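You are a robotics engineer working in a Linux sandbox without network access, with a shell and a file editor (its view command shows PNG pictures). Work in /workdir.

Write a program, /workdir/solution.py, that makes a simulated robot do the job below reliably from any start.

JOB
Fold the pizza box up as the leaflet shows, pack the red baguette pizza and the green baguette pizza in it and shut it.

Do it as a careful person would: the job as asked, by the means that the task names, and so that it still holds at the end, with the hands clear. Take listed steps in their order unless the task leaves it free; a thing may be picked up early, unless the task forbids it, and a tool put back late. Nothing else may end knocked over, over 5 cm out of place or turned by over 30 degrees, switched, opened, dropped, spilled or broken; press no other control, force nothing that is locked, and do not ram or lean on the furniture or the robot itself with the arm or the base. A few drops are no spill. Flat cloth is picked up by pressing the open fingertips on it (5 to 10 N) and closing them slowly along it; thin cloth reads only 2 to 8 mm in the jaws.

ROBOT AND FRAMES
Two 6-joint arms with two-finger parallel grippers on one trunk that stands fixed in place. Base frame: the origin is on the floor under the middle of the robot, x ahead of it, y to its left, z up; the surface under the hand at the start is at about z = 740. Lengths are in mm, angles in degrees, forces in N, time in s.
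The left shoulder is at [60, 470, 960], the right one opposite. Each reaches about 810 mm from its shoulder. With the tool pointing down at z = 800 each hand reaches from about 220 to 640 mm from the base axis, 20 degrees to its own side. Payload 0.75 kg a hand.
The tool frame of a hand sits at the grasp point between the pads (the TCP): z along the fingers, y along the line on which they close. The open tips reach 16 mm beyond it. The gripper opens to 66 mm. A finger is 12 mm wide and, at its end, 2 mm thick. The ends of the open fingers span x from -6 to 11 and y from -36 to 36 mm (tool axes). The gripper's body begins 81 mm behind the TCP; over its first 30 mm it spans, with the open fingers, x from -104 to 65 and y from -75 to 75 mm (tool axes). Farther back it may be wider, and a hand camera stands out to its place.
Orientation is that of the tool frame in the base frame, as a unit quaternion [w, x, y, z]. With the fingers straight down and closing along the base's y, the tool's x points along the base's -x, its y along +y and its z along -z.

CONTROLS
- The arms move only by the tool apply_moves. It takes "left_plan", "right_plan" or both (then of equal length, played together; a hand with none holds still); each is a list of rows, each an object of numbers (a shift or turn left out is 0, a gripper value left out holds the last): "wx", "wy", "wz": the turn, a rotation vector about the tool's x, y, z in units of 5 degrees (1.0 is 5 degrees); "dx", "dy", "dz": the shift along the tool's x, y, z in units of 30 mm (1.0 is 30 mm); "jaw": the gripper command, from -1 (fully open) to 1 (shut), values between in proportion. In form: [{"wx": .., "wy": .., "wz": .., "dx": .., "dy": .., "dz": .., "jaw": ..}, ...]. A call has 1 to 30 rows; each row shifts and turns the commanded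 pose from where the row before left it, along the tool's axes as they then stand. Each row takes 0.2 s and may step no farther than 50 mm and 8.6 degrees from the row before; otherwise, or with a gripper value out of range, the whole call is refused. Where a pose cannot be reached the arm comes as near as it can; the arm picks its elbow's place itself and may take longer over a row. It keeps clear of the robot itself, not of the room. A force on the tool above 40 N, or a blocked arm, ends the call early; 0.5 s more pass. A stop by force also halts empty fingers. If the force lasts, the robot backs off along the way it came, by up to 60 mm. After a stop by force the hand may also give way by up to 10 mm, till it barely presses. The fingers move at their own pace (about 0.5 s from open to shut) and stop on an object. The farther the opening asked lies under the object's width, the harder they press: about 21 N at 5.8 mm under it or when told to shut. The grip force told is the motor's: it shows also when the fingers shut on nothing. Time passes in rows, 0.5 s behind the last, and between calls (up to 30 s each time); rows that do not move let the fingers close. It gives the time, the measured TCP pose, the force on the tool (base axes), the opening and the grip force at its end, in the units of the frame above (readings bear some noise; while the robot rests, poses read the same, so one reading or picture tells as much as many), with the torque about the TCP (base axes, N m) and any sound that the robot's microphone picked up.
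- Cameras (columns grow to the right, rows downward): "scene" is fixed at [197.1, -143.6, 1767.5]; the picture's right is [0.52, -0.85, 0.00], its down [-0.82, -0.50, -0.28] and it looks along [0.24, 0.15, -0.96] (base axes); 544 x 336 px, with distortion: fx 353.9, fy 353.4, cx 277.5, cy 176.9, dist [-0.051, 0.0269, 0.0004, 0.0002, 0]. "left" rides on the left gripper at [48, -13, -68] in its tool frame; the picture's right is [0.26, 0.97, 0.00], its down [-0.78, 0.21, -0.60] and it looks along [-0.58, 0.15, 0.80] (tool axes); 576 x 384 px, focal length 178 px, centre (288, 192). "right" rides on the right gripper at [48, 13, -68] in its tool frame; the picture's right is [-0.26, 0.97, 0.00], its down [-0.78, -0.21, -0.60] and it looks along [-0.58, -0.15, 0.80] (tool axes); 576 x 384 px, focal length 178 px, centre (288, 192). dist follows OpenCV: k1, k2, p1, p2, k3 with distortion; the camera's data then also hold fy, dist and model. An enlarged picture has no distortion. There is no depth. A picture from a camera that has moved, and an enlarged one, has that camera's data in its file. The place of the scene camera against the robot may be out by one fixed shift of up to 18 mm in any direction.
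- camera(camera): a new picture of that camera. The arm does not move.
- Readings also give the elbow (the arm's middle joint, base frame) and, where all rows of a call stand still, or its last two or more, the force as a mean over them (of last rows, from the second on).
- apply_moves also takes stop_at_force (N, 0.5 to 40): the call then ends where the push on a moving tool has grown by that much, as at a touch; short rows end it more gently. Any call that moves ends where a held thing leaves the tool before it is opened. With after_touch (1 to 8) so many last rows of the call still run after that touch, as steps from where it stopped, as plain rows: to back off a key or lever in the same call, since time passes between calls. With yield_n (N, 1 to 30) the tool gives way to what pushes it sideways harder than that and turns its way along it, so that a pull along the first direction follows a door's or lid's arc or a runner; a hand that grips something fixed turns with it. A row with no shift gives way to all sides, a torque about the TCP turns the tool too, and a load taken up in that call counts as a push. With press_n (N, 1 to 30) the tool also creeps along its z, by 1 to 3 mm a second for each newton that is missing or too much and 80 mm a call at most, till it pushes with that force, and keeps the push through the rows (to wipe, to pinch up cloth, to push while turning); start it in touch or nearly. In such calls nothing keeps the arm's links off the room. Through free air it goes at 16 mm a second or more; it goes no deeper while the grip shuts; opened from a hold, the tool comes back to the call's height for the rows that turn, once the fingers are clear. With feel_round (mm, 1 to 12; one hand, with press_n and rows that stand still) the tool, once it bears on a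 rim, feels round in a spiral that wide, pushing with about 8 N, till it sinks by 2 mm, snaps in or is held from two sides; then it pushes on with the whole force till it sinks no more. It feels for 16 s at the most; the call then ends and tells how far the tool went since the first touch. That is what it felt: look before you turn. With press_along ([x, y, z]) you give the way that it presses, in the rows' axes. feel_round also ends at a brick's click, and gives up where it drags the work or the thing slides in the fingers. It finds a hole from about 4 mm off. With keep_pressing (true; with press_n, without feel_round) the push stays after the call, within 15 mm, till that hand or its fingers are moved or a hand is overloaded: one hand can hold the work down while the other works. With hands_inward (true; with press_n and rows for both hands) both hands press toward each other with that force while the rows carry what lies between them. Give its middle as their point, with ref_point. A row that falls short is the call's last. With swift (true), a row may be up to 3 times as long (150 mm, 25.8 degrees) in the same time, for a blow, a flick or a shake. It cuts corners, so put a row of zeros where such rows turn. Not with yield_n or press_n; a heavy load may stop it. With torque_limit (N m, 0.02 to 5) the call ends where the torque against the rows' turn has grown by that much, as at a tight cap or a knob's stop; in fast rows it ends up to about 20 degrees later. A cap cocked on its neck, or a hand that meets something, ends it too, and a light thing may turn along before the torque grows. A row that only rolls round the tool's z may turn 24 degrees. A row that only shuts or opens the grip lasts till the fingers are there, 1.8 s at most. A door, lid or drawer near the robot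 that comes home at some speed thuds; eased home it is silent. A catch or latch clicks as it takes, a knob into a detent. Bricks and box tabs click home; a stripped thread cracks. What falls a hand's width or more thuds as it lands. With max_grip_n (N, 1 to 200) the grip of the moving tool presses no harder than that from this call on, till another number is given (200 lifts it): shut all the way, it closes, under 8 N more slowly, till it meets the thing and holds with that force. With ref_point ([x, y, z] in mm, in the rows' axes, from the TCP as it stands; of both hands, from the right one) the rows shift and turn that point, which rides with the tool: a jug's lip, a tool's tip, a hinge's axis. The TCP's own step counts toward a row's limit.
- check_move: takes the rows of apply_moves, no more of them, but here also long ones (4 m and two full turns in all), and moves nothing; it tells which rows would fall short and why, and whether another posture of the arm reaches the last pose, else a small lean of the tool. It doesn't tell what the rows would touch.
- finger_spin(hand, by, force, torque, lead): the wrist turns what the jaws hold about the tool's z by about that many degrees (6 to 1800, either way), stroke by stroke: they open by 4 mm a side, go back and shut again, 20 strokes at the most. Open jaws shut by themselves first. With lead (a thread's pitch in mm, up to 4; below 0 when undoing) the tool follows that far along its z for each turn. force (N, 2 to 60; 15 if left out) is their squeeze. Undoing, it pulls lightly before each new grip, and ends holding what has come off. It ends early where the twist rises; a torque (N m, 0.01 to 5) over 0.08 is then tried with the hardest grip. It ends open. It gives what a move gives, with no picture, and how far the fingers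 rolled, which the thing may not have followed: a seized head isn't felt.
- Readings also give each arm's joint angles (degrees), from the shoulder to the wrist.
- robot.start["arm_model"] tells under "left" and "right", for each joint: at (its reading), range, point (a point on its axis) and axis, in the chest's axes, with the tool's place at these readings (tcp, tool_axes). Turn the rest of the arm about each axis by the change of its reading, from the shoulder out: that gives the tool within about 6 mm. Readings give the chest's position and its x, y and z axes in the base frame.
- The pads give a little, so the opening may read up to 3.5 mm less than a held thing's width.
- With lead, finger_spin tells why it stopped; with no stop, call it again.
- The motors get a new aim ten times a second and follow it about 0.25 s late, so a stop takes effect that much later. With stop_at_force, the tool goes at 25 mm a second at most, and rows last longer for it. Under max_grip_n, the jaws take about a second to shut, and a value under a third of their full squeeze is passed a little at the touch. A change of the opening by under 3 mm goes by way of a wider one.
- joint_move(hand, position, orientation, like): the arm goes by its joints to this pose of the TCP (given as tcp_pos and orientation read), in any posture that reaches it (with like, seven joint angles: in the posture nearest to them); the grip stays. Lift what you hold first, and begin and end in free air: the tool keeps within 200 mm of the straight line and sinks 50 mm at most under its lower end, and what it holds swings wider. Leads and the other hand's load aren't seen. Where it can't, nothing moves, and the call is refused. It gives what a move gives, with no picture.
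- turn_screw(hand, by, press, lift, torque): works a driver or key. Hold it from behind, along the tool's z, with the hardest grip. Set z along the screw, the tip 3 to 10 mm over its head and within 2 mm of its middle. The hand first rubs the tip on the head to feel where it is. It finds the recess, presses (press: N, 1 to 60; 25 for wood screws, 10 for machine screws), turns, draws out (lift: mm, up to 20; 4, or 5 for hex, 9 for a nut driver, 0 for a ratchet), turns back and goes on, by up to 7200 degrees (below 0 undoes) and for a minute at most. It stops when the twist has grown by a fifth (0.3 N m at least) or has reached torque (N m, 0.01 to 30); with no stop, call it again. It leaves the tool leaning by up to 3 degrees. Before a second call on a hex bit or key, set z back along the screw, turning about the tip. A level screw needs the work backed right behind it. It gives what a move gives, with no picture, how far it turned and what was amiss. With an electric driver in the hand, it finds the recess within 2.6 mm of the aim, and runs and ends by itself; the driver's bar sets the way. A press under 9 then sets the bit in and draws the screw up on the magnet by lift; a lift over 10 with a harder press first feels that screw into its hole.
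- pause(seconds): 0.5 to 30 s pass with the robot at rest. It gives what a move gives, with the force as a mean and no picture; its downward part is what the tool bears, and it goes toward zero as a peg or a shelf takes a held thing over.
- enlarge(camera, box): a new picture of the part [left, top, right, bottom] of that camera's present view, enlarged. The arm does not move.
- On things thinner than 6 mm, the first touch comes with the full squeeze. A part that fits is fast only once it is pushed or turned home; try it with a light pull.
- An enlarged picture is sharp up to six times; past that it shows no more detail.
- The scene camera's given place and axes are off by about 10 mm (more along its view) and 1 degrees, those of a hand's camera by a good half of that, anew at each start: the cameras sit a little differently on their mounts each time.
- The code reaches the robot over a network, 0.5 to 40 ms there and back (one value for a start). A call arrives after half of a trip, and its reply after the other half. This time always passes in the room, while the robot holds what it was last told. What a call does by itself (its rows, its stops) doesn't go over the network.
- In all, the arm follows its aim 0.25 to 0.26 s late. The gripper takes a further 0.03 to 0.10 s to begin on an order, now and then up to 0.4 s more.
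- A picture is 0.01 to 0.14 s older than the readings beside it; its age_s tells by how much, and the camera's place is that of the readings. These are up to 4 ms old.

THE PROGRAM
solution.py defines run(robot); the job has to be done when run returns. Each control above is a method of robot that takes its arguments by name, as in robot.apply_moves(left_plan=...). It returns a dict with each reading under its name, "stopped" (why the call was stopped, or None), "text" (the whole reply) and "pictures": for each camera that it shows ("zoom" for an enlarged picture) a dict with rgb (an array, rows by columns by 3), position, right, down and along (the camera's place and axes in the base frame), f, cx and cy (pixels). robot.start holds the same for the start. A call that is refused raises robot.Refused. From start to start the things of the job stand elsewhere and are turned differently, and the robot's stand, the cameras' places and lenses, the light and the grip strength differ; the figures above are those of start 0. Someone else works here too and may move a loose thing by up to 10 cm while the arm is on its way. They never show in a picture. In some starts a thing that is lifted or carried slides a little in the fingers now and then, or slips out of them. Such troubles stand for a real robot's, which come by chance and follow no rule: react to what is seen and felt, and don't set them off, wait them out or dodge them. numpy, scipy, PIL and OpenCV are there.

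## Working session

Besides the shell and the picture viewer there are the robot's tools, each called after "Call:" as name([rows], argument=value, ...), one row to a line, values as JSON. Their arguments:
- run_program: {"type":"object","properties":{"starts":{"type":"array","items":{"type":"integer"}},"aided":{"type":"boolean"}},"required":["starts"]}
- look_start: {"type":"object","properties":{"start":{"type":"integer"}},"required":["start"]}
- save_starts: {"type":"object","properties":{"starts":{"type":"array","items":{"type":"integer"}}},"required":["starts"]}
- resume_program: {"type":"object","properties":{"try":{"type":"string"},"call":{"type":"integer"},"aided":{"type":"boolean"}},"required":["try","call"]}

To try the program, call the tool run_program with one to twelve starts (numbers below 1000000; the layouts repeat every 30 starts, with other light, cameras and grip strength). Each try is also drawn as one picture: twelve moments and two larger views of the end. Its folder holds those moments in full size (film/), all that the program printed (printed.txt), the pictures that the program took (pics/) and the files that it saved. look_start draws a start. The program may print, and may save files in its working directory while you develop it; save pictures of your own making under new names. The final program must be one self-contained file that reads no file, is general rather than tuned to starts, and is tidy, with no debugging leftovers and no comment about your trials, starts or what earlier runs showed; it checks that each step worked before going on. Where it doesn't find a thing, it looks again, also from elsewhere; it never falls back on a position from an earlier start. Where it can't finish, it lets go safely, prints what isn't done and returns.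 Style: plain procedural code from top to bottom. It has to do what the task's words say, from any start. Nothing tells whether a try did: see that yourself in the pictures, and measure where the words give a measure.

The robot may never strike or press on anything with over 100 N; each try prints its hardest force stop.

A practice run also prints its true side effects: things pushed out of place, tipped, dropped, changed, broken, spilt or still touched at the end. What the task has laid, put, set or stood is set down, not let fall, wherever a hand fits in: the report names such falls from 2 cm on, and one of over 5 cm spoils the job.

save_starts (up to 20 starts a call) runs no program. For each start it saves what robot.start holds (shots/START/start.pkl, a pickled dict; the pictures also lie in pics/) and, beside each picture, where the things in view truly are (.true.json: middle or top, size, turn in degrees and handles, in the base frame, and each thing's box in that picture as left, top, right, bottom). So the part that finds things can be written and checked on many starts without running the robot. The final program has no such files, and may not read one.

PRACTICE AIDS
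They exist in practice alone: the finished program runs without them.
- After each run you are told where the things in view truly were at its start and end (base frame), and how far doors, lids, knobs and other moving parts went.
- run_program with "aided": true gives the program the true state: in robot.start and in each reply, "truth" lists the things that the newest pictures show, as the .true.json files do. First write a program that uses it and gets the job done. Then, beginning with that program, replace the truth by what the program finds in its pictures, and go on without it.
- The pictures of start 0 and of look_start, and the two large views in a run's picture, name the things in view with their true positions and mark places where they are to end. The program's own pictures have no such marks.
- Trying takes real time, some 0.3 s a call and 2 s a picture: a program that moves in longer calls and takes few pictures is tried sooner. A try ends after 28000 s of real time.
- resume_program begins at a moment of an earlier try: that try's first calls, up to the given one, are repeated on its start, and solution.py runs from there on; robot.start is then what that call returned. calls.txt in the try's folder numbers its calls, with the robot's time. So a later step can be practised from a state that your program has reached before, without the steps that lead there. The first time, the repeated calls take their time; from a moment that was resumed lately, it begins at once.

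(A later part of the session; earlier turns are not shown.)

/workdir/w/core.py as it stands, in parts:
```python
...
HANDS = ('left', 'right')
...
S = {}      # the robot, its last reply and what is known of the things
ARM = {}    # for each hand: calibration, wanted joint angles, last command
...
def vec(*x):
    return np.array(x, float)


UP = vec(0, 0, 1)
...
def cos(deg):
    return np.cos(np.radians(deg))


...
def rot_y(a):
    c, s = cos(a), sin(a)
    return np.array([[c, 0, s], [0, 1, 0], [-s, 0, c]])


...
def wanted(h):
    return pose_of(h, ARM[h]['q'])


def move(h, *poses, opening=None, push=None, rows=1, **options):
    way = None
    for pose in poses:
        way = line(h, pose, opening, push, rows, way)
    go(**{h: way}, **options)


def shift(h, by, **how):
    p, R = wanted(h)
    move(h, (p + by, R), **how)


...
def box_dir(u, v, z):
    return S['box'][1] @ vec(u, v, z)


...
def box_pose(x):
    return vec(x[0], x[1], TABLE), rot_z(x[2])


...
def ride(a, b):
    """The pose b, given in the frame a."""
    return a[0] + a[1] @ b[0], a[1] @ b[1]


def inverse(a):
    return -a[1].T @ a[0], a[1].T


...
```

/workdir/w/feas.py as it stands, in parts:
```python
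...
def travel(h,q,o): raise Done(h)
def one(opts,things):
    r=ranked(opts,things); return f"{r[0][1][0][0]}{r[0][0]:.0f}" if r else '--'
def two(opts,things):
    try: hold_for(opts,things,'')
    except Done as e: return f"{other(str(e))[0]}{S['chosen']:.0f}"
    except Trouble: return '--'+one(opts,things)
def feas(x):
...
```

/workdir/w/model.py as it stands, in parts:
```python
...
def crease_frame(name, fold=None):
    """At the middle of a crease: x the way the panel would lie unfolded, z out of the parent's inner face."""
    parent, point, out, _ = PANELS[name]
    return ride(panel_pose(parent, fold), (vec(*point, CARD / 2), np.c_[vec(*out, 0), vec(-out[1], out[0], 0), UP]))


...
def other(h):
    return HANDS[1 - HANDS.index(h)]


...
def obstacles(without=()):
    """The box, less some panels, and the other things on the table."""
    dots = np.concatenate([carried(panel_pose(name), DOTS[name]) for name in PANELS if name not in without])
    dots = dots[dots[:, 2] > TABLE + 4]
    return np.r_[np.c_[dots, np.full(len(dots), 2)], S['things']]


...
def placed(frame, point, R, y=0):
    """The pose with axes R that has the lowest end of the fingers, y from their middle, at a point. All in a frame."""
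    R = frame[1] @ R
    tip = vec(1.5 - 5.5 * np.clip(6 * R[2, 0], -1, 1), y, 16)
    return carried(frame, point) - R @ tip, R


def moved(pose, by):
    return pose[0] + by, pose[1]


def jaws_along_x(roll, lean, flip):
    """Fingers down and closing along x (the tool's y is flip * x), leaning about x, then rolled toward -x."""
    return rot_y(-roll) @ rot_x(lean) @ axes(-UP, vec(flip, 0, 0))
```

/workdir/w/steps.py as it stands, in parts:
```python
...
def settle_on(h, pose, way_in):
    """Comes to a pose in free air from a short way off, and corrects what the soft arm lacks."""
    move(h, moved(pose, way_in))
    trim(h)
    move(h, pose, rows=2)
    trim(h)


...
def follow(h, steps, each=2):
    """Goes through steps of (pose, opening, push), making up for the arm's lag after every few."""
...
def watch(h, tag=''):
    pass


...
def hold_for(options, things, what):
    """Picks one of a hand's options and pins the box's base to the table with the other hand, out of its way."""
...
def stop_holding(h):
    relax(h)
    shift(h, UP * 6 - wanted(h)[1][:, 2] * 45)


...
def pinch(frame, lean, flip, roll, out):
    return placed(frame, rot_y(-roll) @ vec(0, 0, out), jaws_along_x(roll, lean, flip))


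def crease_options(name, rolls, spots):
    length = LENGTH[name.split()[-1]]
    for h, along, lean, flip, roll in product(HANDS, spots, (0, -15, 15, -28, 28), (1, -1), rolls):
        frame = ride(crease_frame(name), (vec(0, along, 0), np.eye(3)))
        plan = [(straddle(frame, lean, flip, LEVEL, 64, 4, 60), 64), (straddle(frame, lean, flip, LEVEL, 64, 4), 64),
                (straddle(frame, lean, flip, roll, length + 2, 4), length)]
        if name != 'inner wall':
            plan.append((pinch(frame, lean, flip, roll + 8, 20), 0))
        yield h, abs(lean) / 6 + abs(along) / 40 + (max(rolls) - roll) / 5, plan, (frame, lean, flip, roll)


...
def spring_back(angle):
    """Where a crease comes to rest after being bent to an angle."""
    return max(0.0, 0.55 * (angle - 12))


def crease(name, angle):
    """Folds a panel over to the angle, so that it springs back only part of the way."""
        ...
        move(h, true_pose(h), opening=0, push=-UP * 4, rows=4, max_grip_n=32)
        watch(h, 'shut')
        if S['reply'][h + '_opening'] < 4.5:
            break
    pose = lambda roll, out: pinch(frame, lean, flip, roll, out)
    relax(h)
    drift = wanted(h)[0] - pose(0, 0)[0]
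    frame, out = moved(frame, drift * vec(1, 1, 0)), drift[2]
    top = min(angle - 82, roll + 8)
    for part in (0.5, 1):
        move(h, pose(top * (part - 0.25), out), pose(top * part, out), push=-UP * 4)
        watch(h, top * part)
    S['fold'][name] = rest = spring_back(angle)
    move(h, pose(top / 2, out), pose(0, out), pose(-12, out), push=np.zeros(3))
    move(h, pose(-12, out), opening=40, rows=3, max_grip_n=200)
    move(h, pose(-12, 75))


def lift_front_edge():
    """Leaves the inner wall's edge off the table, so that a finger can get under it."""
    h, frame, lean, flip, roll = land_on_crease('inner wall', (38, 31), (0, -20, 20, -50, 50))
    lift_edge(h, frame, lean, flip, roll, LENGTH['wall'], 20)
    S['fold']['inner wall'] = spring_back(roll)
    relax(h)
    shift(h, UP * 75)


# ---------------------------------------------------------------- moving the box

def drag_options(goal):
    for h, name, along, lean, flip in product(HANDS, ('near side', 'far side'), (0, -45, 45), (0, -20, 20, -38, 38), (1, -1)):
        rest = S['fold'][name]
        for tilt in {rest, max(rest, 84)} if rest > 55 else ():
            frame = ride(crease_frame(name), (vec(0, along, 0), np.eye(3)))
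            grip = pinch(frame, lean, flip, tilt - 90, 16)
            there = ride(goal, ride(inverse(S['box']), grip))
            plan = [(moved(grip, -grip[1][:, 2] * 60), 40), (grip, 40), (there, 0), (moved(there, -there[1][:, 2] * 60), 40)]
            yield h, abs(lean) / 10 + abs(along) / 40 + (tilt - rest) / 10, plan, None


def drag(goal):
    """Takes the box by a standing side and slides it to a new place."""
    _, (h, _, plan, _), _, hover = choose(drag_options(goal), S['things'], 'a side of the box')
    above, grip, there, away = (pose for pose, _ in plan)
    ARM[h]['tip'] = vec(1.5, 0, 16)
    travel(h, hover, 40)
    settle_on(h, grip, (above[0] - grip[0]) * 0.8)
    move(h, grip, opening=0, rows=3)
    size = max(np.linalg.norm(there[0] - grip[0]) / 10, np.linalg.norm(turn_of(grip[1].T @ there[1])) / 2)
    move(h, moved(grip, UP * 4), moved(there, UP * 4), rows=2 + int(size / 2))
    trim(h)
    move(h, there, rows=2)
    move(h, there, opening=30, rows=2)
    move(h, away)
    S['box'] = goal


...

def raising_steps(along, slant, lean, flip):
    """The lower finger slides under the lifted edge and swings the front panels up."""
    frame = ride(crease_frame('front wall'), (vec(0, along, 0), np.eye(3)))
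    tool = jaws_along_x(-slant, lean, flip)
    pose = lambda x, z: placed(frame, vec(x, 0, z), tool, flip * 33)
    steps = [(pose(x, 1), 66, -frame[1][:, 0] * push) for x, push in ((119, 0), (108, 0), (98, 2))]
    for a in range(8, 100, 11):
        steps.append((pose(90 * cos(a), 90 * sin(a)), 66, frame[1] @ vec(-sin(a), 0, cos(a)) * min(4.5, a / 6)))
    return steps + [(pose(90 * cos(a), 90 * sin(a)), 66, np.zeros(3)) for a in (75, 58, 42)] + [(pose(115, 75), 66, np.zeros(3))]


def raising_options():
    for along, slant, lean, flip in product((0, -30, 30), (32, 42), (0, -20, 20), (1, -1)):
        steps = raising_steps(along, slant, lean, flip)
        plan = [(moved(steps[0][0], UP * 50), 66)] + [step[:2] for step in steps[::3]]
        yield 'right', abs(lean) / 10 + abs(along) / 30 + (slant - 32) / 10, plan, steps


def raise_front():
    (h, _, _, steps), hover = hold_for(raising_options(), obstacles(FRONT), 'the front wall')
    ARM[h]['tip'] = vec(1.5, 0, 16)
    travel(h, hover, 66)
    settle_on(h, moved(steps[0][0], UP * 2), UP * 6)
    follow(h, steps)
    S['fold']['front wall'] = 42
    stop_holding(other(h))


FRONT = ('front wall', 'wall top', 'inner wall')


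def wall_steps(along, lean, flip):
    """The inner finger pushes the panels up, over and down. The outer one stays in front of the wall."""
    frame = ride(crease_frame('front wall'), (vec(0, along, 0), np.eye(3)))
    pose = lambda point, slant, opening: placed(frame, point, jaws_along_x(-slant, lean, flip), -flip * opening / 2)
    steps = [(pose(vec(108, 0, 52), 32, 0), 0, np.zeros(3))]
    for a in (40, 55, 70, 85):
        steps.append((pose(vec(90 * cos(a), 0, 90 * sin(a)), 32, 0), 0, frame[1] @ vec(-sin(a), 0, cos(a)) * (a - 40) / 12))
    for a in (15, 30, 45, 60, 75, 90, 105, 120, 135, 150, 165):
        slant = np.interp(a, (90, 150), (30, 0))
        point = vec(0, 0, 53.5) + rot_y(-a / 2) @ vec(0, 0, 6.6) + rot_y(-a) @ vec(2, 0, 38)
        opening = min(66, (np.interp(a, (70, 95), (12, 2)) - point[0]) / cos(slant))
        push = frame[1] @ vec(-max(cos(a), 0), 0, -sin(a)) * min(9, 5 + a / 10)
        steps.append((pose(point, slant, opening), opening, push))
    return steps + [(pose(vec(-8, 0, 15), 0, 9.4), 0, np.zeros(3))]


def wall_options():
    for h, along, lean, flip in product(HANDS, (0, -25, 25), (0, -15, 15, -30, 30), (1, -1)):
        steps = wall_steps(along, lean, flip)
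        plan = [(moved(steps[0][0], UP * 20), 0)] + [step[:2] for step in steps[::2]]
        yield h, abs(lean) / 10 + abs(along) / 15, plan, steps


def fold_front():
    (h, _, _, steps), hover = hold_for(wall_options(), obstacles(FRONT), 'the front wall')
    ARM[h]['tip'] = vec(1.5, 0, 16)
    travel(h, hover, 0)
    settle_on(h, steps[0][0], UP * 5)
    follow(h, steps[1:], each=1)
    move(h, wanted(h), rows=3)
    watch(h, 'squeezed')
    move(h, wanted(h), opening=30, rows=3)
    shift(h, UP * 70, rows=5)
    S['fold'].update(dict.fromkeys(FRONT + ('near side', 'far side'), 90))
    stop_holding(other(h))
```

```bash
cd /workdir && cat w/dev.py w/e20.py w/mk2.sh w/feas.py
```

```text
# ================================================================ DEV ONLY
import pickle, os, base64, zlib, traceback
np.set_printoptions(precision=1,suppress=True,linewidth=200)
TRUE={'near side':'left side','far side':'right side','near front ear':'left front ear','far front ear':'right front ear','near back ear':'left back ear','far back ear':'right back ear','front wall':'front wall','wall top':'wall top','inner wall':'inner wall','back wall':'back wall','lid':'lid','near wing':'left lid wing','far wing':'right lid wing','flap':'lid flap'}
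SHORT=dict(zip(TRUE,'ns fs nfe ffe nbe fbe F T I B lid nw fw flap'.split()))
D={'calls':0,'watch':0}
class Counted:
    def __init__(s,r): s.r=r; s.start=r.start; s.Refused=r.Refused
    def __getattr__(s,n):
        f=getattr(s.r,n)
        def g(**k):
            r=f(**k); D['calls']+=1; D['time']=r.get('time_s',D.get('time')); return r
        return g
def seen(reply):
    if 'truth' in reply:
        t=reply['truth']; t=t['things'] if isinstance(t,dict) else t
        D.setdefault('T',{}).update({x['name']:x for x in t}); D['fresh']={x['name'] for x in t}
_hear=hear
def hear():
    _hear(); r=S['reply']
    D.setdefault('log',[]).append(({h:(ARM[h]['q'],ARM[h]['push'],ARM[h]['tip'],ARM[h]['sent']) for h in HANDS},{k:v for k,v in r.items() if k not in ('pictures','truth')},S.get('box')))
    for l in r['text'].split('\n'):
        if not l.startswith(('left_','right_','time_s','chest')) and l.strip() and any(w in l for w in ('short','sound','click','hear','thud')): print('   TEXT',r['time_s'],l[:160])
    if r['stopped']: print('   STOP',r['time_s'],r['stopped'][:90])
def fb(h): return (force(h)@S['box'][1]).round(0).astype(int).tolist()
def tb(h): return in_box(tip_now(h))
def zoom(at=None,size=240):
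    sc=D.get('sc') or S['robot'].camera(camera='scene')['pictures']['scene']; D['sc']={k:v for k,v in sc.items() if k!='rgb'}
    eye=(vec(*sc['position']),np.array([sc['right'],sc['down'],sc['along']]).T); at=box_point(0,60,20) if at is None else at
    c,d=project(sc,eye,at[None]); c=c[0]; w=size*sc['f']/d[0]*1.6
    r=S['robot'].enlarge(camera='scene',box=[int(x) for x in (max(0,c[0]-w),max(0,c[1]-w*.62),min(544,c[0]+w),min(336,c[1]+w*.62))]); seen(r); return r
def truth_text():
    if 'T' not in D: return ''
    T=D['T']; b=T.get('pizza box',{}); o=[]
    for n,t in TRUE.items():
        k='pizza box '+t
        if k in T and abs(T[k]['now'])>.5: o.append(f"{SHORT[n]}={T[k]['now']:.0f}{'' if k in D['fresh'] else '?'}")
    return f"{[int(x) for x in b.get('centre',[])]} {b.get('yaw')} "+(f"t{b.get('tilt')} " if b.get('tilt') else '')+' '.join(o)
def watch(h,tag=''):
    if not D['watch']: return
    if D['watch']>1: zoom(tip_now(h),170)
    e=in_box(wanted(h)[0])-in_box(true_pose(h)[0])
    print('  ',h[0],tag,tb(h).round().astype(int).tolist(),'e',e.round().astype(int).tolist(),'f',fb(h),'o',S['reply'][h+'_opening'],S['reply'][h+'_finger_force'],truth_text().split('] ')[-1] if D['watch']>1 else '')
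def true_box():
    T=D['T']; b=T['pizza box']; a=[];w=[]
    for n in ('front wall','back wall','near side','far side'):
        k='pizza box '+TRUE[n]
        if k in D['fresh']:
            x=T[k]['axis']; d=PANELS[n][2]; a.append(np.degrees(np.arctan2(x[1],x[0])-np.arctan2(-d[0],d[1])))
            p=np.array(T[k]['pivot'][:2])-b['centre'][:2]; a.append(np.degrees(np.arctan2(p[1],p[0])-np.arctan2(d[1],d[0])))
    y=b['yaw']+np.mean([0]+[(x-b['yaw']+180)%360-180 for x in a])
    return vec(b['centre'][0],b['centre'][1],y)
def truth_look(tag=''):
    park(); r=zoom()
    if 'delta' not in D: D['delta']=box_numbers()-true_box(); D['delta'][2]=0; print('delta',D['delta'])
    S['box']=box_pose(true_box()+D['delta'])
    for n,t in TRUE.items():
        if 'pizza box '+t in D['fresh']: S['fold'][n]=D['T']['pizza box '+t]['now']
    things=[]
    for n in ('red baguette pizza','green baguette pizza'):
        t=D['T'].get(n)
        if t: things+=[np.r_[vec(*t['centre'])+rot_z(t['yaw'])@vec(0,y,-8),22] for y in (-55,-25,0,25,55)]
    S['things']=np.array(things+[(625+.58*z,y,740+z,30) for y in range(-30,420,40) for z in range(0,270,35)])
    print('LOOK',tag,D['calls'],truth_text())
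def checkpoint(i):
    S['reply']=S['robot'].pause(seconds=0.5)
    st=({k:v for k,v in S.items() if k not in ('robot','reply')},ARM,{k:v for k,v in D.items() if k!='log'},i)
    open(f"ck_{D['calls']}.txt",'w').write(base64.b64encode(zlib.compress(pickle.dumps(st))).decode()); print(f"  [ck step {i} call {D['calls']}]")
def setup(robot):
    """calibrate, or take the cached calibration of this start"""
    begin(robot); seen(robot.start); key=tuple(robot.start['left_tcp_pos'])
    if key in CACHE:
        x=np.array(CACHE[key]); S['box']=box_pose(x[:3])
        for i,h in enumerate(HANDS):
            y=x[3+15*i:][:15]; ARM[h].update(offset=y[:6],root=y[6:9],mount=(y[9:12],turn(y[12:15])),q=ARM[h]['q']+y[:6])
        go(left=swing('left',park_joints('left'),opening=66),right=swing('right',park_joints('right'),opening=66))
    else:
        calibrate()
        x=np.concatenate([box_numbers()]+[np.r_[ARM[h]['offset'],ARM[h]['root'],ARM[h]['mount'][0],turn_of(ARM[h]['mount'][1])] for h in HANDS])
        open('cache.txt','w').write(f'{key}:{np.round(x,3).tolist()},\n')
def run(robot):
    robot=Counted(robot); i=0
    try:
        if robot.start['time_s']>0:
            s,a,d,i=pickle.loads(zlib.decompress(base64.b64decode(CK))); S.update(s,robot=robot,reply=robot.start); ARM.update(a); D.update(d)
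        else: setup(robot); truth_look('start')
        for k,(name,step,w) in list(enumerate(STEPS))[i:]:
            if k>i or i==0: checkpoint(k)
            D['watch']=w; step(); truth_look(name)
        checkpoint(len(STEPS))
    except Exception as e:
        print('EXC',repr(e),[(f.name,f.lineno) for f in traceback.extract_tb(e.__traceback__)][1:])
        try: zoom(); print(truth_text())
        except Exception: pass
    finally: pickle.dump(D.get('log'),open('log.pkl','wb'))
_w=watch
def watch(h,tag=''):
    if isinstance(tag,(int,float)) and tag<36 or tag in ('press','grip','back'): return
    _w(h,tag)
STEPS=[('far',lambda:crease('far side',137),1),('drag',lambda:drag(box_pose((398,110,0))),1),('near',lambda:crease('near side',137),1),
('edge',lift_front_edge,1),('fbe',lambda:fold_ear('far back ear'),2),('drag',lambda:drag(box_pose((402,100,0))),0),('nbe',lambda:fold_ear('near back ear'),0),('ffe',lambda:fold_ear('far front ear'),1),('nfe',lambda:fold_ear('near front ear'),0)]
#!/bin/bash
# mk2.sh [runs/X/ck_N.txt] files...
cd /workdir; cat runs/*/cache.txt w/cache.txt 2>/dev/null | sort -u > /tmp/c.txt; cp /tmp/c.txt w/cache.txt
CK=""; if [[ $1 == *ck_* ]]; then CK=$(cat $1); shift; fi
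(cat w/core.py w/model.py; cat w/sight.py 2>/dev/null; cat w/steps.py w/dev.py; echo "CACHE={"; cat w/cache.txt; echo "}"; echo "CK='$CK'"; cat "$@") > solution.py; python3 -m py_compile solution.py
# which plans exist at a box pose: feas.py x y yaw ...
import sys,time; exec(open('/workdir/w/core.py').read()+open('/workdir/w/model.py').read()+open('/workdir/w/steps.py').read())
np.set_printoptions(precision=1,suppress=True,linewidth=200)
S.update(fold=dict.fromkeys(PANELS,0.),reply={'left_opening':66,'right_opening':66},things=np.array([(625+.58*z,y,740+z,30) for y in range(-30,420,40) for z in range(0,270,35)]))
for h in HANDS: ARM[h]=dict(root=shoulder(h),q=np.zeros(6))
for h in HANDS: ARM[h]['q']=park_joints(h)
class Done(Exception): pass
def travel(h,q,o): raise Done(h)
def one(opts,things):
    r=ranked(opts,things); return f"{r[0][1][0][0]}{r[0][0]:.0f}" if r else '--'
def two(opts,things):
    try: hold_for(opts,things,'')
    except Done as e: return f"{other(str(e))[0]}{S['chosen']:.0f}"
    except Trouble: return '--'+one(opts,things)
def feas(x):
    S['box']=box_pose(x); F=S['fold']=dict.fromkeys(PANELS,0.); o=[]
    for n in ('far side','near side'): o.append(n[0]+'s:'+one(crease_options(n,(50,42),(0,-40,40)),obstacles((n,)))); F[n]=68
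    o.append('edge:'+one(crease_options('inner wall',(38,31),(0,-20,20,-50,50)),obstacles(FRONT))); F['wall top']=F['inner wall']=7
    for n in ('far back ear','near back ear','far front ear','near front ear'): o.append(n[0]+n.split()[1][0]+':'+two(list(ear_options(n)),obstacles())); F[n]=88
    o.append('raise:'+two(list(raising_options()),obstacles(FRONT))); F['front wall']=42
    o.append('wall:'+two(list(wall_options()),obstacles(FRONT)))
    F.update({'front wall':90,'wall top':90,'inner wall':90,'near side':88,'far side':88})
    for n in ('far wing','near wing','flap'): o.append(n[:3]+':'+one(crease_options(n,(50,42),(0,-40,40)),obstacles((n,)))); F[n]=60
    print(x,*o,flush=True)
if __name__=='__main__':
    a=list(map(float,sys.argv[1:]))
    for i in range(0,len(a),3): t=time.time(); feas(a[i:i+3])
    print(time.time()-t)
```

```bash
cd /workdir && cat > w/e21.py <<'EOF'
exec(open('/dev/null').read()) if 0 else None
STEPS=[None]*9+[('raise',raise_front,2),('wall',fold_front,2)]
STEPS=[s or ('',None,0) for s in STEPS]
_w=watch
EOF
w/mk2.sh runs/042_start22/ck_219.txt w/e21.py; ls runs/042_start22; ls runs | tail -5
```

```text
calls.txt
ck_143.txt
ck_154.txt
ck_177.txt
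ck_198.txt
ck_219.txt
film
film.png
log.pkl
pics
printed.txt
solution.py
038_start23
039_start22
040_start22
041_start22
042_start22
```

Call:
resume_program(try="042_start22", call=219, aided=true)

```text
start 22: the program ran to its end; ended at 438 s after 86 calls; force stops 0; side effects: none; picture: runs/043_start22/film.png
truly, at the start (base frame, mm): pizza box middle [382.0, 96.0, 741.0], turned 2.0 degrees; red baguette pizza middle [612.0, -184.0, 761.0], turned -52.0 degrees; pizza box inside top [382.0, 98.0, 743.0], turned 2.0 degrees; green baguette pizza middle [573.0, -129.0, 761.0], turned -57.0 degrees; pizza box left back ear middle [260.0, 215.0, 741.0], turned to 0.0 degrees (shut 90.0, open 0.0); pizza box left side middle [264.0, 92.0, 741.0], turned to -0.0 degrees (shut 90.0, open 0.0); pizza box back wall middle [378.0, 219.0, 741.0], turned to -0.0 degrees (shut 90.0, open 0.0); pizza box left lid wing middle [267.0, 337.0, 741.0], turned to 0.0 degrees (shut 90.0, open 0.0); pizza box lid middle [375.0, 337.0, 741.0], turned to 0.0 degrees (shut 90.0, open 0.0); pizza box right back ear middle [496.0, 222.0, 741.0], turned to 0.0 degrees (shut 90.0, open 0.0); pizza box right side middle [500.0, 99.0, 741.0], turned to 0.0 degrees (shut 90.0, open 0.0); pizza box left front ear middle [267.0, -30.0, 741.0], turned to -0.0 degrees (shut 90.0, open 0.0); pizza box front wall middle [385.0, -27.0, 741.0], turned to -0.0 degrees (shut 90.0, open 0.0); pizza box wall top middle [386.0, -57.0, 741.0], turned to -0.0 degrees (shut 90.0, open 0.0); pizza box right lid wing middle [483.0, 344.0, 741.0], turned to 0.0 degrees (shut 90.0, open 0.0); pizza box inner wall middle [387.0, -87.0, 741.0], turned to -0.0 degrees (shut 90.0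, open 0.0)
truly, at the end (base frame, mm): pizza box middle [406.0, 104.0, 741.0], turned 0.0 degrees; red baguette pizza middle [612.0, -184.0, 761.0], turned -52.0 degrees; pizza box inside top [406.0, 106.0, 743.0], turned 0.0 degrees; green baguette pizza middle [573.0, -129.0, 761.0], turned -57.0 degrees; red napkin middle [386.0, -402.0, 757.0], its own corners [[403.0, -472.0, 741.0], [484.0, -377.0, 764.0], [423.0, -279.0, 741.0], [307.0, -412.0, 741.0]], 34% lying open; pizza box lid flap middle [404.0, 459.0, 741.0], turned to 0.1 degrees (shut 90.0, open 0.0); pizza box left lid wing middle [297.0, 348.0, 742.0], turned to 0.4 degrees (shut 90.0, open 0.0); pizza box lid middle [405.0, 345.0, 742.0], turned to -0.3 degrees (shut 90.0, open 0.0); pizza box left back ear middle [326.0, 199.0, 779.0], turned to 86.4 degrees (shut 90.0, open 0.0); pizza box right lid wing middle [513.0, 349.0, 742.0], turned to 0.2 degrees (shut 90.0, open 0.0); pizza box back wall middle [405.0, 227.0, 742.0], turned to 0.2 degrees (shut 90.0, open 0.0); brown pot lid middle [441.0, 652.0, 747.0], turned 90.0 degrees; pizza box right back ear middle [486.0, 200.0, 779.0], turned to 84.6 degrees (shut 90.0, open 0.0); yellow dish cloth middle [614.0, -403.0, 754.0], its own corners [[714.0, -404.0, 751.0], [663.0, -365.0, 741.0], [511.0, -377.0, 741.0], [633.0, -517.0, 742.0]], 37% lying open; blue pot lid middle [536.0, 652.0, 747.0], turned 90.0 degrees; pizza box left side middle [301.0, 103.0, 764.0], turned to 59.0 degrees (shut 90.0, open 0.0)
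truly, parts that move: pizza box left back ear turns from 90 (shut) to 0 (open) degrees: 0 at the start, -1.1 to 170.5 on the way, 86.4 at the end; pizza box left side turns from 90 (shut) to 0 (open) degrees: -0 at the start, -0 to 83.4 on the way, 59 at the end; pizza box back wall turns from 90 (shut) to 0 (open) degrees: -0 at the start, -0.1 to 0.3 on the way, 0.2 at the end; pizza box left lid wing turns from 90 (shut) to 0 (open) degrees: 0 at the start, 0 to 0.5 on the way, 0.4 at the end; pizza box lid turns from 90 (shut) to 0 (open) degrees: 0 at the start, -0.3 to 0 on the way, -0.3 at the end; pizza box right back ear turns from 90 (shut) to 0 (open) degrees: 0 at the start, -1 to 167.3 on the way, 84.6 at the end; pizza box right side turns from 90 (shut) to 0 (open) degrees: 0 at the start, 0 to 77.7 on the way, 59.1 at the end; pizza box left front ear turns from 90 (shut) to 0 (open) degrees: -0 at the start, -1.2 to 171.8 on the way, 96.1 at the end
0, 2] f [2, 2, -2] o 65.9 0.0 0.0 ns=60 fs=56 nfe=88 ffe=87 nbe=86 fbe=85 F=41 T=1 I=11
LOOK raise 252 [406, 104, 741] 0.0 ns=60 fs=56? nfe=88? ffe=87? nbe=86 fbe=85 F=41? T=1? I=11?
  [ck step 10 call 253]
   l holds [49, 60, 3] e [1, 0, 0] f [-1, 0, 23] o 0.0 17.6 0.0 ns=60 fs=56 nfe=88 ffe=87 nbe=86 fbe=85 F=41 T=1 I=11
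   r  [-21, -164, 64] e [-3, -1, -4] f [-2, -3, 1] o 0.0 20.4 0.0 ns=60 fs=56 nfe=88 ffe=87 nbe=86 fbe=85 F=45 T=2 I=12
   r  [-23, -147, 76] e [-2, -1, -1] f [0, -1, -2] o 0.0 19.9 0.0 ns=60 fs=56 nfe=88 ffe=87 nbe=86 fbe=85 F=55 T=2 I=12
   r  [-25, -124, 90] e [0, -3, -4] f [-2, -3, 1] o 0.0 20.8 0.0 ns=60 fs=56 nfe=88 ffe=87 nbe=86 fbe=85 F=69 T=2 I=12
   r  [-28, -101, 93] e [3, -4, -2] f [-2, -4, 2] o 0.0 20.0 0.0 ns=60 fs=56 nfe=88 ffe=87 nbe=86 fbe=85 F=83 T=3 I=12
   r  [-28, -95, 92] e [4, -3, 1] f [-2, -4, 1] o 23.8 0.0 0.0 ns=60 fs=56 nfe=93 ffe=93 nbe=86 fbe=85 F=90 T=4 I=15
   r  [-29, -90, 85] e [4, -3, 2] f [-2, -4, 3] o 36.0 0.2 0.0 ns=61 fs=56 nfe=102 ffe=103 nbe=86 fbe=85 F=95 T=6 I=17
   r  [-28, -87, 74] e [3, -1, 4] f [-1, -4, 3] o 46.0 0.2 0.0 ns=61 fs=57 nfe=112 ffe=112 nbe=86 fbe=85 F=100 T=8 I=20
   r  [-27, -84, 66] e [2, -1, 1] f [-2, -2, 5] o 55.3 0.4 0.0 ns=60 fs=57 nfe=121 ffe=119 nbe=86 fbe=85 F=102 T=12 I=24
   r  [-26, -81, 58] e [1, -1, -1] f [-3, 0, 8] o 58.9 2.3 0.0 ns=59 fs=57 nfe=128 ffe=126 nbe=86 fbe=85 F=105 T=16 I=29
   r  [-25, -78, 50] e [0, 1, -2] f [-2, 2, 10] o 55.5 3.8 0.0 ns=59 fs=58 nfe=135 ffe=135 nbe=86 fbe=85 F=107 T=28 I=30
   r  [-25, -73, 45] e [0, -3, -3] f [-3, 0, 11] o 49.5 3.9 0.0 ns=60 fs=60 nfe=150 ffe=150 nbe=86 fbe=85 F=110 T=38 I=31
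   r  [-25, -81, 30] e [0, 3, 5] f [-3, 1, 6] o 43.4 2.2 0.0 ns=61 fs=61 nfe=169 ffe=169 nbe=86 fbe=85 F=105 T=92 I=27
   r  [-24, -82, 29] e [-1, 2, 0] f [-4, -1, 6] o 37.1 1.3 0.0 ns=61 fs=61 nfe=170 ffe=170 nbe=86 fbe=85 F=102 T=104 I=26
   r  [-19, -88, 25] e [-6, 4, 0] f [-4, -2, 3] o 29.9 1.6 0.0 ns=61 fs=61 nfe=163 ffe=163 nbe=86 fbe=85 F=82 T=122 I=24
   r  [-18, -90, 24] e [-6, 2, -5] f [3, 6, 4] o 21.2 3.6 0.0 ns=60 fs=60 nfe=163 ffe=163 nbe=86 fbe=85 F=85 T=130 I=26
   r  [-19, -92, 24] e [-6, -1, -8] f [6, 7, 3] o 19.7 23.8 0.0 ns=60 fs=60 nfe=162 ffe=162 nbe=86 fbe=85 F=82 T=132 I=25
   r squeezed [-19, -92, 24] e [-6, -1, -8] f [4, 7, 5] o 19.6 24.1 0.0 ns=60 fs=60 nfe=162 ffe=162 nbe=86 fbe=85 F=82 T=133 I=24
LOOK wall 304 [406, 104, 741] 0.0 ns=59 fs=60? nfe=162? ffe=162? nbe=86 fbe=85 F=82? T=133? I=24?
  [ck step 11 call 305]
```

```bash
cd /workdir && head -c 3500 runs/043_start22/printed.txt; ls runs/043_start22/pics | head -60; cat w/tile.py
```

```text
   l holds [-50, 20, 3] e [0, 0, 0] f [0, 1, 24] o 0.0 20.4 0.0 ns=60 fs=55 nfe=88 ffe=87 nbe=86 fbe=85 T=-1 I=7
   r  [0, -178, 20] e [0, 1, 0] f [-2, -2, 0] o 66.0 0.2 0.0 ns=60 fs=55 nfe=88 ffe=87 nbe=86 fbe=85 T=-1 I=7
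   r  [3, -162, 29] e [-3, 5, 2] f [0, -3, -2] o 66.0 0.5 0.0 ns=60 fs=55 nfe=88 ffe=87 nbe=86 fbe=85 F=6 T=4 I=15
   r  [0, -142, 69] e [0, -4, -5] f [1, -2, -4] o 66.0 0.1 0.0 ns=60 fs=55 nfe=88 ffe=87 nbe=86 fbe=85 F=25 T=8 I=20
   r  [-1, -122, 91] e [1, -2, -1] f [1, -2, -1] o 66.0 0.2 0.0 ns=60 fs=55 nfe=88 ffe=87 nbe=86 fbe=85 F=45 T=8 I=19
   r  [-5, -90, 110] e [5, -4, -4] f [-2, -5, 0] o 66.0 0.4 0.0 ns=60 fs=55 nfe=88 ffe=87 nbe=86 fbe=85 F=68 T=7 I=18
   r  [-4, -57, 109] e [4, -2, -1] f [-2, -5, 1] o 66.0 0.3 0.0 ns=60 fs=56 nfe=92 ffe=93 nbe=86 fbe=85 F=89 T=7 I=18
   r  [0, -121, 87] e [0, 4, 8] f [3, 2, -1] o 65.9 0.3 0.0 ns=60 fs=56 nfe=88 ffe=87 nbe=86 fbe=85 F=49 T=2 I=12
   r  [0, -184, 92] e [0, 0, 2] f [2, 2, -2] o 65.9 0.0 0.0 ns=60 fs=56 nfe=88 ffe=87 nbe=86 fbe=85 F=41 T=1 I=11
LOOK raise 252 [406, 104, 741] 0.0 ns=60 fs=56? nfe=88? ffe=87? nbe=86 fbe=85 F=41? T=1? I=11?
  [ck step 10 call 253]
   l holds [49, 60, 3] e [1, 0, 0] f [-1, 0, 23] o 0.0 17.6 0.0 ns=60 fs=56 nfe=88 ffe=87 nbe=86 fbe=85 F=41 T=1 I=11
   r  [-21, -164, 64] e [-3, -1, -4] f [-2, -3, 1] o 0.0 20.4 0.0 ns=60 fs=56 nfe=88 ffe=87 nbe=86 fbe=85 F=45 T=2 I=12
   r  [-23, -147, 76] e [-2, -1, -1] f [0, -1, -2] o 0.0 19.9 0.0 ns=60 fs=56 nfe=88 ffe=87 nbe=86 fbe=85 F=55 T=2 I=12
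   r  [-25, -124, 90] e [0, -3, -4] f [-2, -3, 1] o 0.0 20.8 0.0 ns=60 fs=56 nfe=88 ffe=87 nbe=86 fbe=85 F=69 T=2 I=12
   r  [-28, -101, 93] e [3, -4, -2] f [-2, -4, 2] o 0.0 20.0 0.0 ns=60 fs=56 nfe=88 ffe=87 nbe=86 fbe=85 F=83 T=3 I=12
   r  [-28, -95, 92] e [4, -3, 1] f [-2, -4, 1] o 23.8 0.0 0.0 ns=60 fs=56 nfe=93 ffe=93 nbe=86 fbe=85 F=90 T=4 I=15
   r  [-29, -90, 85] e [4, -3, 2] f [-2, -4, 3] o 36.0 0.2 0.0 ns=61 fs=56 nfe=102 ffe=103 nbe=86 fbe=85 F=95 T=6 I=17
   r  [-28, -87, 74] e [3, -1, 4] f [-1, -4, 3] o 46.0 0.2 0.0 ns=61 fs=57 nfe=112 ffe=112 nbe=86 fbe=85 F=100 T=8 I=20
   r  [-27, -84, 66] e [2, -1, 1] f [-2, -2, 5] o 55.3 0.4 0.0 ns=60 fs=57 nfe=121 ffe=119 nbe=86 fbe=85 F=102 T=12 I=24
   r  [-26, -81, 58] e [1, -1, -1] f [-3, 0, 8] o 58.9 2.3 0.0 ns=59 fs=57 nfe=128 ffe=126 nbe=86 fbe=85 F=105 T=16 I=29
   r  [-25, -78, 50] e [0, 1, -2] f [-2, 2, 10] o 55.5 3.8 0.0 ns=59 fs=58 nfe=135 ffe=135 nbe=86 fbe=85 F=107 T=28 I=30
   r  [-25, -73, 45] e [0, -3, -3] f [-3, 0, 11] o 49.5 3.9 0.0 ns=60 fs=60 nfe=150 ffe=150 nbe=86 fbe=85 F=110 T=38 I=31
   r  [-25, -81, 30] e [0, 3, 5] f [-3, 1, 6] o 43.4 2.2 0.0 ns=61 fs=61 nfe=169 ffe=169 nbe=86 fbe=85 F=105 T=92 I=27
   r  [-24, -82, 29] e [-1, 2, 0] f [-4, -1, 6] o 37.1 1.3 0.0 ns=61 fs=61 nfe=170 ffe=170 nbe=86 fbe=85 F=102 T=104 I=26
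   r  [-19, -88, 25] e [-6, 4, 0] f [-4, -2, 3] o 29.9 1.6 0.0 ns=61 fs=61 nfe=163 ffe=163 nbe=86 fbe=85 F=82 T=122 I=24
   r  [-18, -90, 24] e [-6, 2, -5] f [3, 6, 4] o 21.2 3.6 0.0 ns=60 fs=60 nfe=163 ffe=163 nbe=86 fbe=85 F=85 T=130 I=26
   r  [-19, -92, 24] e [-6, -1, -8] f [6, 7, 3] o 19.7 23.8 0.0 ns=60 fs=60 nfe=162 ffe=162 nbe=86 fbe=85 F=82 T=132 I=25
   r squeezed [-19, -92, 24] e [-6, -1, -8] f [4, 7, 5] o 19.6 24.1 0.0 ns=60 fs=60 nfe=162 ffe=162 nbe=86 fbe=85 F=82 T=133 I=24
LOOK wall 304 [406, 104, 741] 0.0 ns=59 fs=60? nfe=162? ffe=162? nbe=86 fbe=85 F=82? T=133? I=24?
  [ck step 11 call 305]
268_zoom.json
268_zoom.png
275_zoom.json
275_zoom.png
277_zoom.json
277_zoom.png
279_zoom.json
279_zoom.png
281_zoom.json
281_zoom.png
283_zoom.json
283_zoom.png
285_zoom.json
285_zoom.png
287_zoom.json
287_zoom.png
289_zoom.json
289_zoom.png
296_zoom.json
296_zoom.png
304_zoom.json
304_zoom.png
310_zoom.json
310_zoom.png
312_zoom.json
312_zoom.png
314_zoom.json
314_zoom.png
316_zoom.json
316_zoom.png
318_zoom.json
318_zoom.png
320_zoom.json
320_zoom.png
322_zoom.json
322_zoom.png
324_zoom.json
324_zoom.png
326_zoom.json
326_zoom.png
328_zoom.json
328_zoom.png
330_zoom.json
330_zoom.png
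332_zoom.json
332_zoom.png
334_zoom.json
334_zoom.png
336_zoom.json
336_zoom.png
338_zoom.json
338_zoom.png
340_zoom.json
340_zoom.png
342_zoom.json
342_zoom.png
350_zoom.json
350_zoom.png
import sys,cv2,numpy as np
# tile.py out ncol scale files...
out,nc,sc=sys.argv[1],int(sys.argv[2]),float(sys.argv[3])
ims=[cv2.imread(f) for f in sys.argv[4:]]
h=max(i.shape[0] for i in ims); w=max(i.shape[1] for i in ims)
o=[]
for f,i in zip(sys.argv[4:],ims):
    c=np.zeros((h,w,3),np.uint8); c[:i.shape[0],:i.shape[1]]=i
    c=cv2.resize(c,None,fx=sc,fy=sc,interpolation=cv2.INTER_CUBIC if sc>1 else cv2.INTER_AREA)
    cv2.putText(c,f.split('/')[-1][:-4],(3,12),0,0.4,(0,255,255),1); o.append(c)
while len(o)%nc: o.append(np.zeros_like(o[0]))
cv2.imwrite(out,np.vstack([np.hstack(o[i:i+nc]) for i in range(0,len(o),nc)]))
```

```bash
cd /workdir && P=runs/043_start22/pics; python3 w/tile.py w/t.png 2 1 $P/296_zoom.png $P/320_zoom.png $P/334_zoom.png $P/350_zoom.png; python3 -c "
import cv2; print(cv2.imread('w/t.png').shape)"
```

```text
(666, 1088, 3)
```

View /workdir/w/t.png

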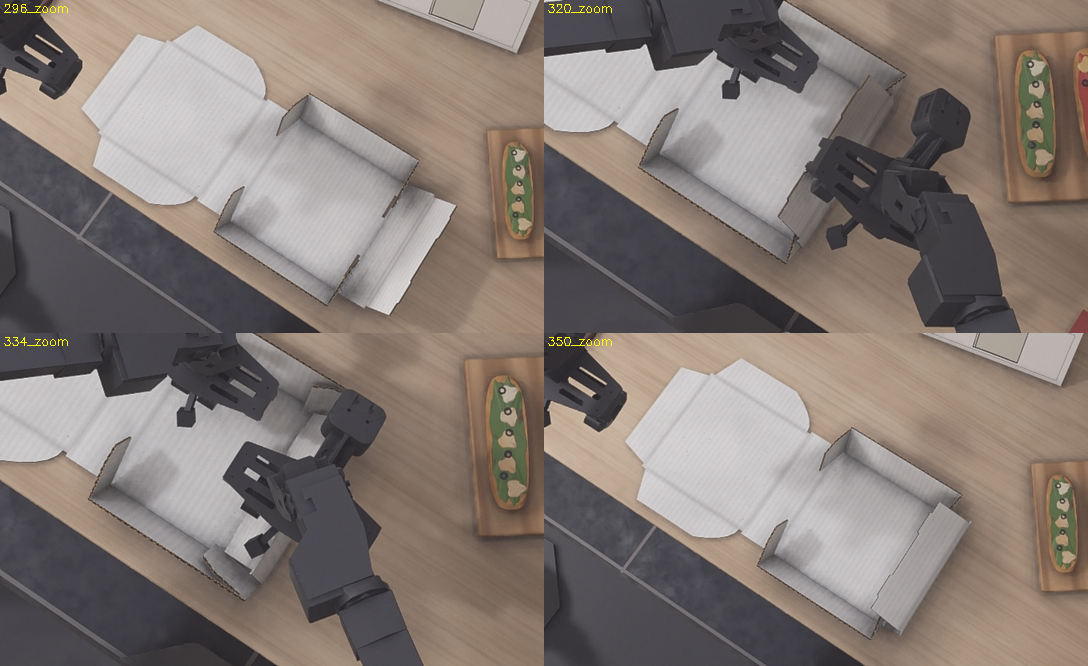

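```bash
cd /workdir
cut -c1-150 runs/042_start22/printed.txt | head -40; echo; cut -c1-170 runs/035*/printed.txt | tail -22
```

```text
   r holds [-50, -19, 2] e [0, -1, 1] f [0, -2, 24] o 0.2 20.4 2.0 ns=69 fs=69 nfe=-1 ffe=-1 nbe=-1 fbe=-1 T=-1 I=7
   l  [64, 130, 27] e [4, 0, 2] f [5, -1, -1] o 62.1 0.9 2.0 ns=69 fs=72 nfe=-1 ffe=-1 nbe=-1 fbe=13 T=-1 I=7
   l  [31, 119, 27] e [3, 1, 1] f [3, 0, -2] o 62.0 0.5 2.0 ns=69 fs=78 nfe=-1 ffe=-1 nbe=-1 fbe=65 T=-1 I=7
   l  [19, 84, 31] e [-1, 5, -3] f [-2, 2, 1] o 62.0 0.1 2.0 ns=69 fs=69 nfe=-1 ffe=-1 nbe=-1 fbe=111 T=-1 I=7
   l  [35, 59, 31] e [-4, -2, -2] f [-3, 2, 1] o 62.0 0.1 2.0 ns=69 fs=62 nfe=-1 ffe=-1 nbe=-1 fbe=143 T=-1 I=7
   l  [60, 53, 29] e [-6, -4, -1] f [-3, 2, 1] o 61.8 0.1 2.0 ns=69 fs=57 nfe=-1 ffe=-1 nbe=-1 fbe=167 T=-1 I=7
LOOK fbe 142 [380, 116, 741] 2.0 ns=69 fs=57? nfe=-1? ffe=-1? nbe=-1 fbe=85 T=-1? I=7?
  [ck step 5 call 143]
LOOK drag 153 [407, 103, 742] 0.0 ns=69 fs=57? nfe=-1? ffe=-1? nbe=-1 fbe=85 T=-1? I=7?
  [ck step 6 call 154]
LOOK nbe 176 [407, 103, 741] 0.0 ns=58 fs=57? nfe=-1? ffe=-1? nbe=87 fbe=85 T=-1? I=7?
  [ck step 7 call 177]
   l holds [-52, 23, 3] e [1, -3, 0] f [0, 0, 22] o 0.0 20.3 
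   r  [60, -132, 14] e [7, 1, 9] f [4, 2, -1] o 62.1 0.3 
   r  [27, -119, 20] e [5, -2, 3] f [3, 1, -1] o 62.1 0.6 
   r  [19, -87, 29] e [-2, -3, -7] f [-3, -3, 2] o 61.8 0.1 
   r  [37, -60, 27] e [-7, 1, -4] f [-3, -4, 1] o 61.8 0.1 
   r  [62, -55, 26] e [-10, 5, -3] f [-5, -3, 1] o 61.7 0.0 
LOOK ffe 197 [406, 104, 741] 0.0 ns=58 fs=57? nfe=-1? ffe=-1? nbe=86 fbe=85 T=-1? I=7?
  [ck step 8 call 198]
LOOK nfe 218 [406, 104, 741] 0.0 ns=60 fs=57? nfe=-1? ffe=-1? nbe=86 fbe=85 T=-1? I=7?
  [ck step 9 call 219]

   TEXT right hand out of reach, approached as far as the arm can: row 1 (row 1: the arm would meet the robot's body; short by 4.0 mm and 0.0 degrees)
4 10 15 20 28   free [368, 82, 741] 25.0  R=7
under [144.3  71.6   2.1] [4.9, -2.8, 1.0]
    [138.1  71.4  13.6] e [-1.  -1.4  3.5] [5.7, -2.6, -3.8]   [368, 82, 741] 25.0  R=20
    [129.9  71.8  28.6] e [-2.3 -1.8  2.7] [6.3, -1.2, -3.9]   [368, 82, 741] 25.0  R=39
    [112.9  71.   42.7] e [-0.6 -1.  -1.5] [8.3, -0.8, -0.2]   [368, 82, 741] 25.0  R=64
    [86.3 67.9 44.5] e [10.3  2.1 -0.2] [6.6, -0.8, -0.7]   [368, 82, 741] 25.0  R=98
    [72.8 67.3 39.9] e [9.3 2.7 1.8] [6.0, -2.2, 0.7]   [368, 82, 741] 25.0  R=118
    [65.7 67.3 35.7] e [3.4 2.7 0.1] [3.9, -4.4, 2.5]   [368, 82, 741] 25.0  R=129
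    [61.2 67.6 30.9] e [-2.5  2.4 -4.8] [2.8, -3.0, 10.8]   [368, 82, 741] 25.0  R=138 RB=-5 RF=-6
    [57.9 67.6 25.4] e [ -5.6   2.4 -12. ] [0.1, 0.9, 26.5]   [368, 82, 741] 25.0  R=148 RB=-28 RF=-28
    [53.6 67.7 16.1] e [-2.8  2.3 -9.8] [-3.0, 4.2, 31.9]   [368, 82, 741] 25.0  R=161 RB=-77 RF=-78
  rest [368, 82, 741] 25.0  R=84 RB=-37 RF=-37
```

```bash
cd /workdir && python3 - <<'EOF'
s=open('w/steps.py').read()
s=s.replace("""        if name != 'inner wall':
            plan.append((pinch(frame, lean, flip, roll + 8, 20), 0))
""","""        plan.append((pinch(frame, lean, flip, 0 if name == 'inner wall' else roll + 8, 20), 0))
""")
s=s.replace("""    top = min(angle - 82, roll + 8)
    for part in (0.5, 1):
        move(h, pose(top * (part - 0.25), out), pose(top * part, out), push=-UP * 4)
        watch(h, top * part)
    S['fold'][name] = rest = spring_back(angle)
    move(h, pose(top / 2, out), pose(0, out), pose(-12, out), push=np.zeros(3))
""","""    if angle > 90:
        top = min(angle - 82, roll + 8)
        for part in (0.5, 1):
            move(h, pose(top * (part - 0.25), out), pose(top * part, out), push=-UP * 4)
            watch(h, top * part)
        move(h, pose(top / 2, out), pose(0, out))
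    S['fold'][name] = spring_back(angle)
    move(h, pose(-12, out), push=np.zeros(3))
""")
a=s.index("def lift_front_edge"); b=s.index("# ---------------------------------------------------------------- moving the box")
s=s[:a]+s[b:]
a=s.index("def raising_steps"); 
s=s[:a]+'''FRONT = ('front wall', 'wall top', 'inner wall')
FRONT_PATH = [  # the three folds, the hand's slant, and its push
    (0, 0, 30, 25, 0), (0, 0, 45, 25, 1), (14, 4, 55, 28, 4), (30, 5, 58, 32, 4), (45, 5, 60, 32, 4), (60, 5, 60, 32, 4),
    (75, 5, 62, 32, 5), (88, 8, 65, 32, 5), (90, 12, 76, 30, 7), (90, 20, 85, 24, 9), (90, 35, 88, 17, 9),
    (90, 50, 88, 10, 9), (90, 65, 88, 4, 9), (90, 78, 88, 0, 9)]


def wall_steps(along, lean, flip):
    """The inner finger pushes the panels up, over and down. The outer one stays in front of the wall."""
    frame = ride(crease_frame('front wall'), (vec(0, along, 0), np.eye(3)))
    pose = lambda point, slant, opening: placed(frame, point, jaws_along_x(-slant, lean, flip), -flip * opening / 2)
    steps = []
    for wall, top, inner, slant, push in FRONT_PATH:
        R = rot_y(-wall - top - inner)
        point = rot_y(-wall) @ vec(53.5, 0, 0) + rot_y(-wall - top) @ vec(6.6, 0, 0) + R @ vec(38, 0, -2)
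        opening = 0 if wall < 40 else 66 if wall < 80 else min(66, (2 + 92 - min(wall + top, 92) - point[0]) / cos(slant))
        steps.append((pose(point, slant, opening), opening, frame[1] @ R[:, 2] * push))
    return steps + [(pose(vec(-8, 0, 15), 0, 9.4), 0, np.zeros(3))]


def wall_options():
    for h, along, lean, flip in product(HANDS, (0, -25, 25), (0, -15, 15, -30, 30), (1, -1)):
        steps = wall_steps(along, lean, flip)
        plan = [(moved(steps[0][0], box_dir(0, -20, 50)), 0)] + [step[:2] for step in steps[::2]]
        yield h, abs(lean) / 10 + abs(along) / 15, plan, steps


def fold_front():
    (h, _, _, steps), hover = hold_for(wall_options(), obstacles(FRONT), 'the front wall')
    ARM[h]['tip'] = vec(1.5, 0, 16)
    travel(h, hover, 0)
    settle_on(h, steps[0][0], box_dir(0, -20, 5))
    follow(h, steps[1:], each=1)
    move(h, wanted(h), rows=3)
    watch(h, 'squeezed')
    move(h, wanted(h), opening=30, rows=3)
    shift(h, UP * 70, rows=5)
    S['fold'].update(dict.fromkeys(FRONT + ('near side', 'far side'), 90))
    stop_holding(other(h))
'''
open('w/steps.py','w').write(s)
f=open('w/feas.py').read()
f=f.replace("""    o.append('edge:'+one(crease_options('inner wall',(38,31),(0,-20,20,-50,50)),obstacles(FRONT))); F['wall top']=F['inner wall']=7
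""","")
f=f.replace("""    o.append('raise:'+two(list(raising_options()),obstacles(FRONT))); F['front wall']=42
""","""    o.append('edge:'+one(crease_options('inner wall',(50,42),(0,-20,20,-50,50)),obstacles(FRONT))); F['inner wall']=43
""")
open('w/feas.py','w').write(f)
EOF
python3 w/feas.py 406 104 0 400 60 0 400 150 0 400 200 0
```

```text
[406.0, 104.0, 0.0] fs:l6 ns:l7 fb:l11 nb:l10 ff:r7 nf:r11 edge:-- wall:r8 far:l7 nea:l10 fla:l10
[400.0, 60.0, 0.0] fs:l-1 ns:l6 fb:l11 nb:l10 ff:r10 nf:r10 edge:r2 wall:r11 far:l7 nea:l10 fla:l10
[400.0, 150.0, 0.0] fs:l10 ns:l10 fb:l10 nb:l10 ff:r1 nf:r11 edge:l3 wall:r2 far:l6 nea:l9 fla:l10
[400.0, 200.0, 0.0] fs:l9 ns:l10 fb:l6 nb:l6 ff:--l-4 nf:r7 edge:l12 wall:--l-3 far:l2 nea:l8 fla:l10
6.843881845474243
```

```bash
cd /workdir && python3 - <<'EOF'
s=open('w/steps.py').read()
a=s.index("def drag_options"); b=s.index("def drag(goal)")
s=s[:a]+'''def drag_options(goal):
    for h, name, along, lean, flip in product(HANDS, ('near side', 'far side'), (0, -45, 45), (0, -20, 20, -38, 38), (1, -1)):
        if S['fold'][name] > 50:
            frame = ride(crease_frame(name), (vec(0, along, 0), np.eye(3)))
            grip = pinch(frame, lean, flip, 0, 16)
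            there = ride(goal, ride(inverse(S['box']), grip))
            plan = [(moved(grip, -grip[1][:, 2] * 60), 66), (grip, 66), (there, 0), (moved(there, -there[1][:, 2] * 60), 66)]
            yield h, abs(lean) / 10 + abs(along) / 40, plan, None


'''+s[b:]
s=s.replace("""    travel(h, hover, 40)
    settle_on(h, grip, (above[0] - grip[0]) * 0.8)""","""    travel(h, hover, 66)
    settle_on(h, grip, (above[0] - grip[0]) * 0.8)""").replace("move(h, there, opening=30, rows=2)\n    move(h, away)","move(h, there, opening=66, rows=3)\n    move(h, away)")
open('w/steps.py','w').write(s)
EOF
cat > w/e21.py <<'EOF'
STEPS=[('',None,0)]*9+[('drag',lambda:drag(box_pose((400,190,0))),0),('edge',lambda:crease('inner wall',90),2),('drag',lambda:drag(box_pose((402,95,0))),0),('wall',fold_front,2)]
EOF
w/mk2.sh runs/042_start22/ck_219.txt w/e21.py
```

```text
(no output)
```

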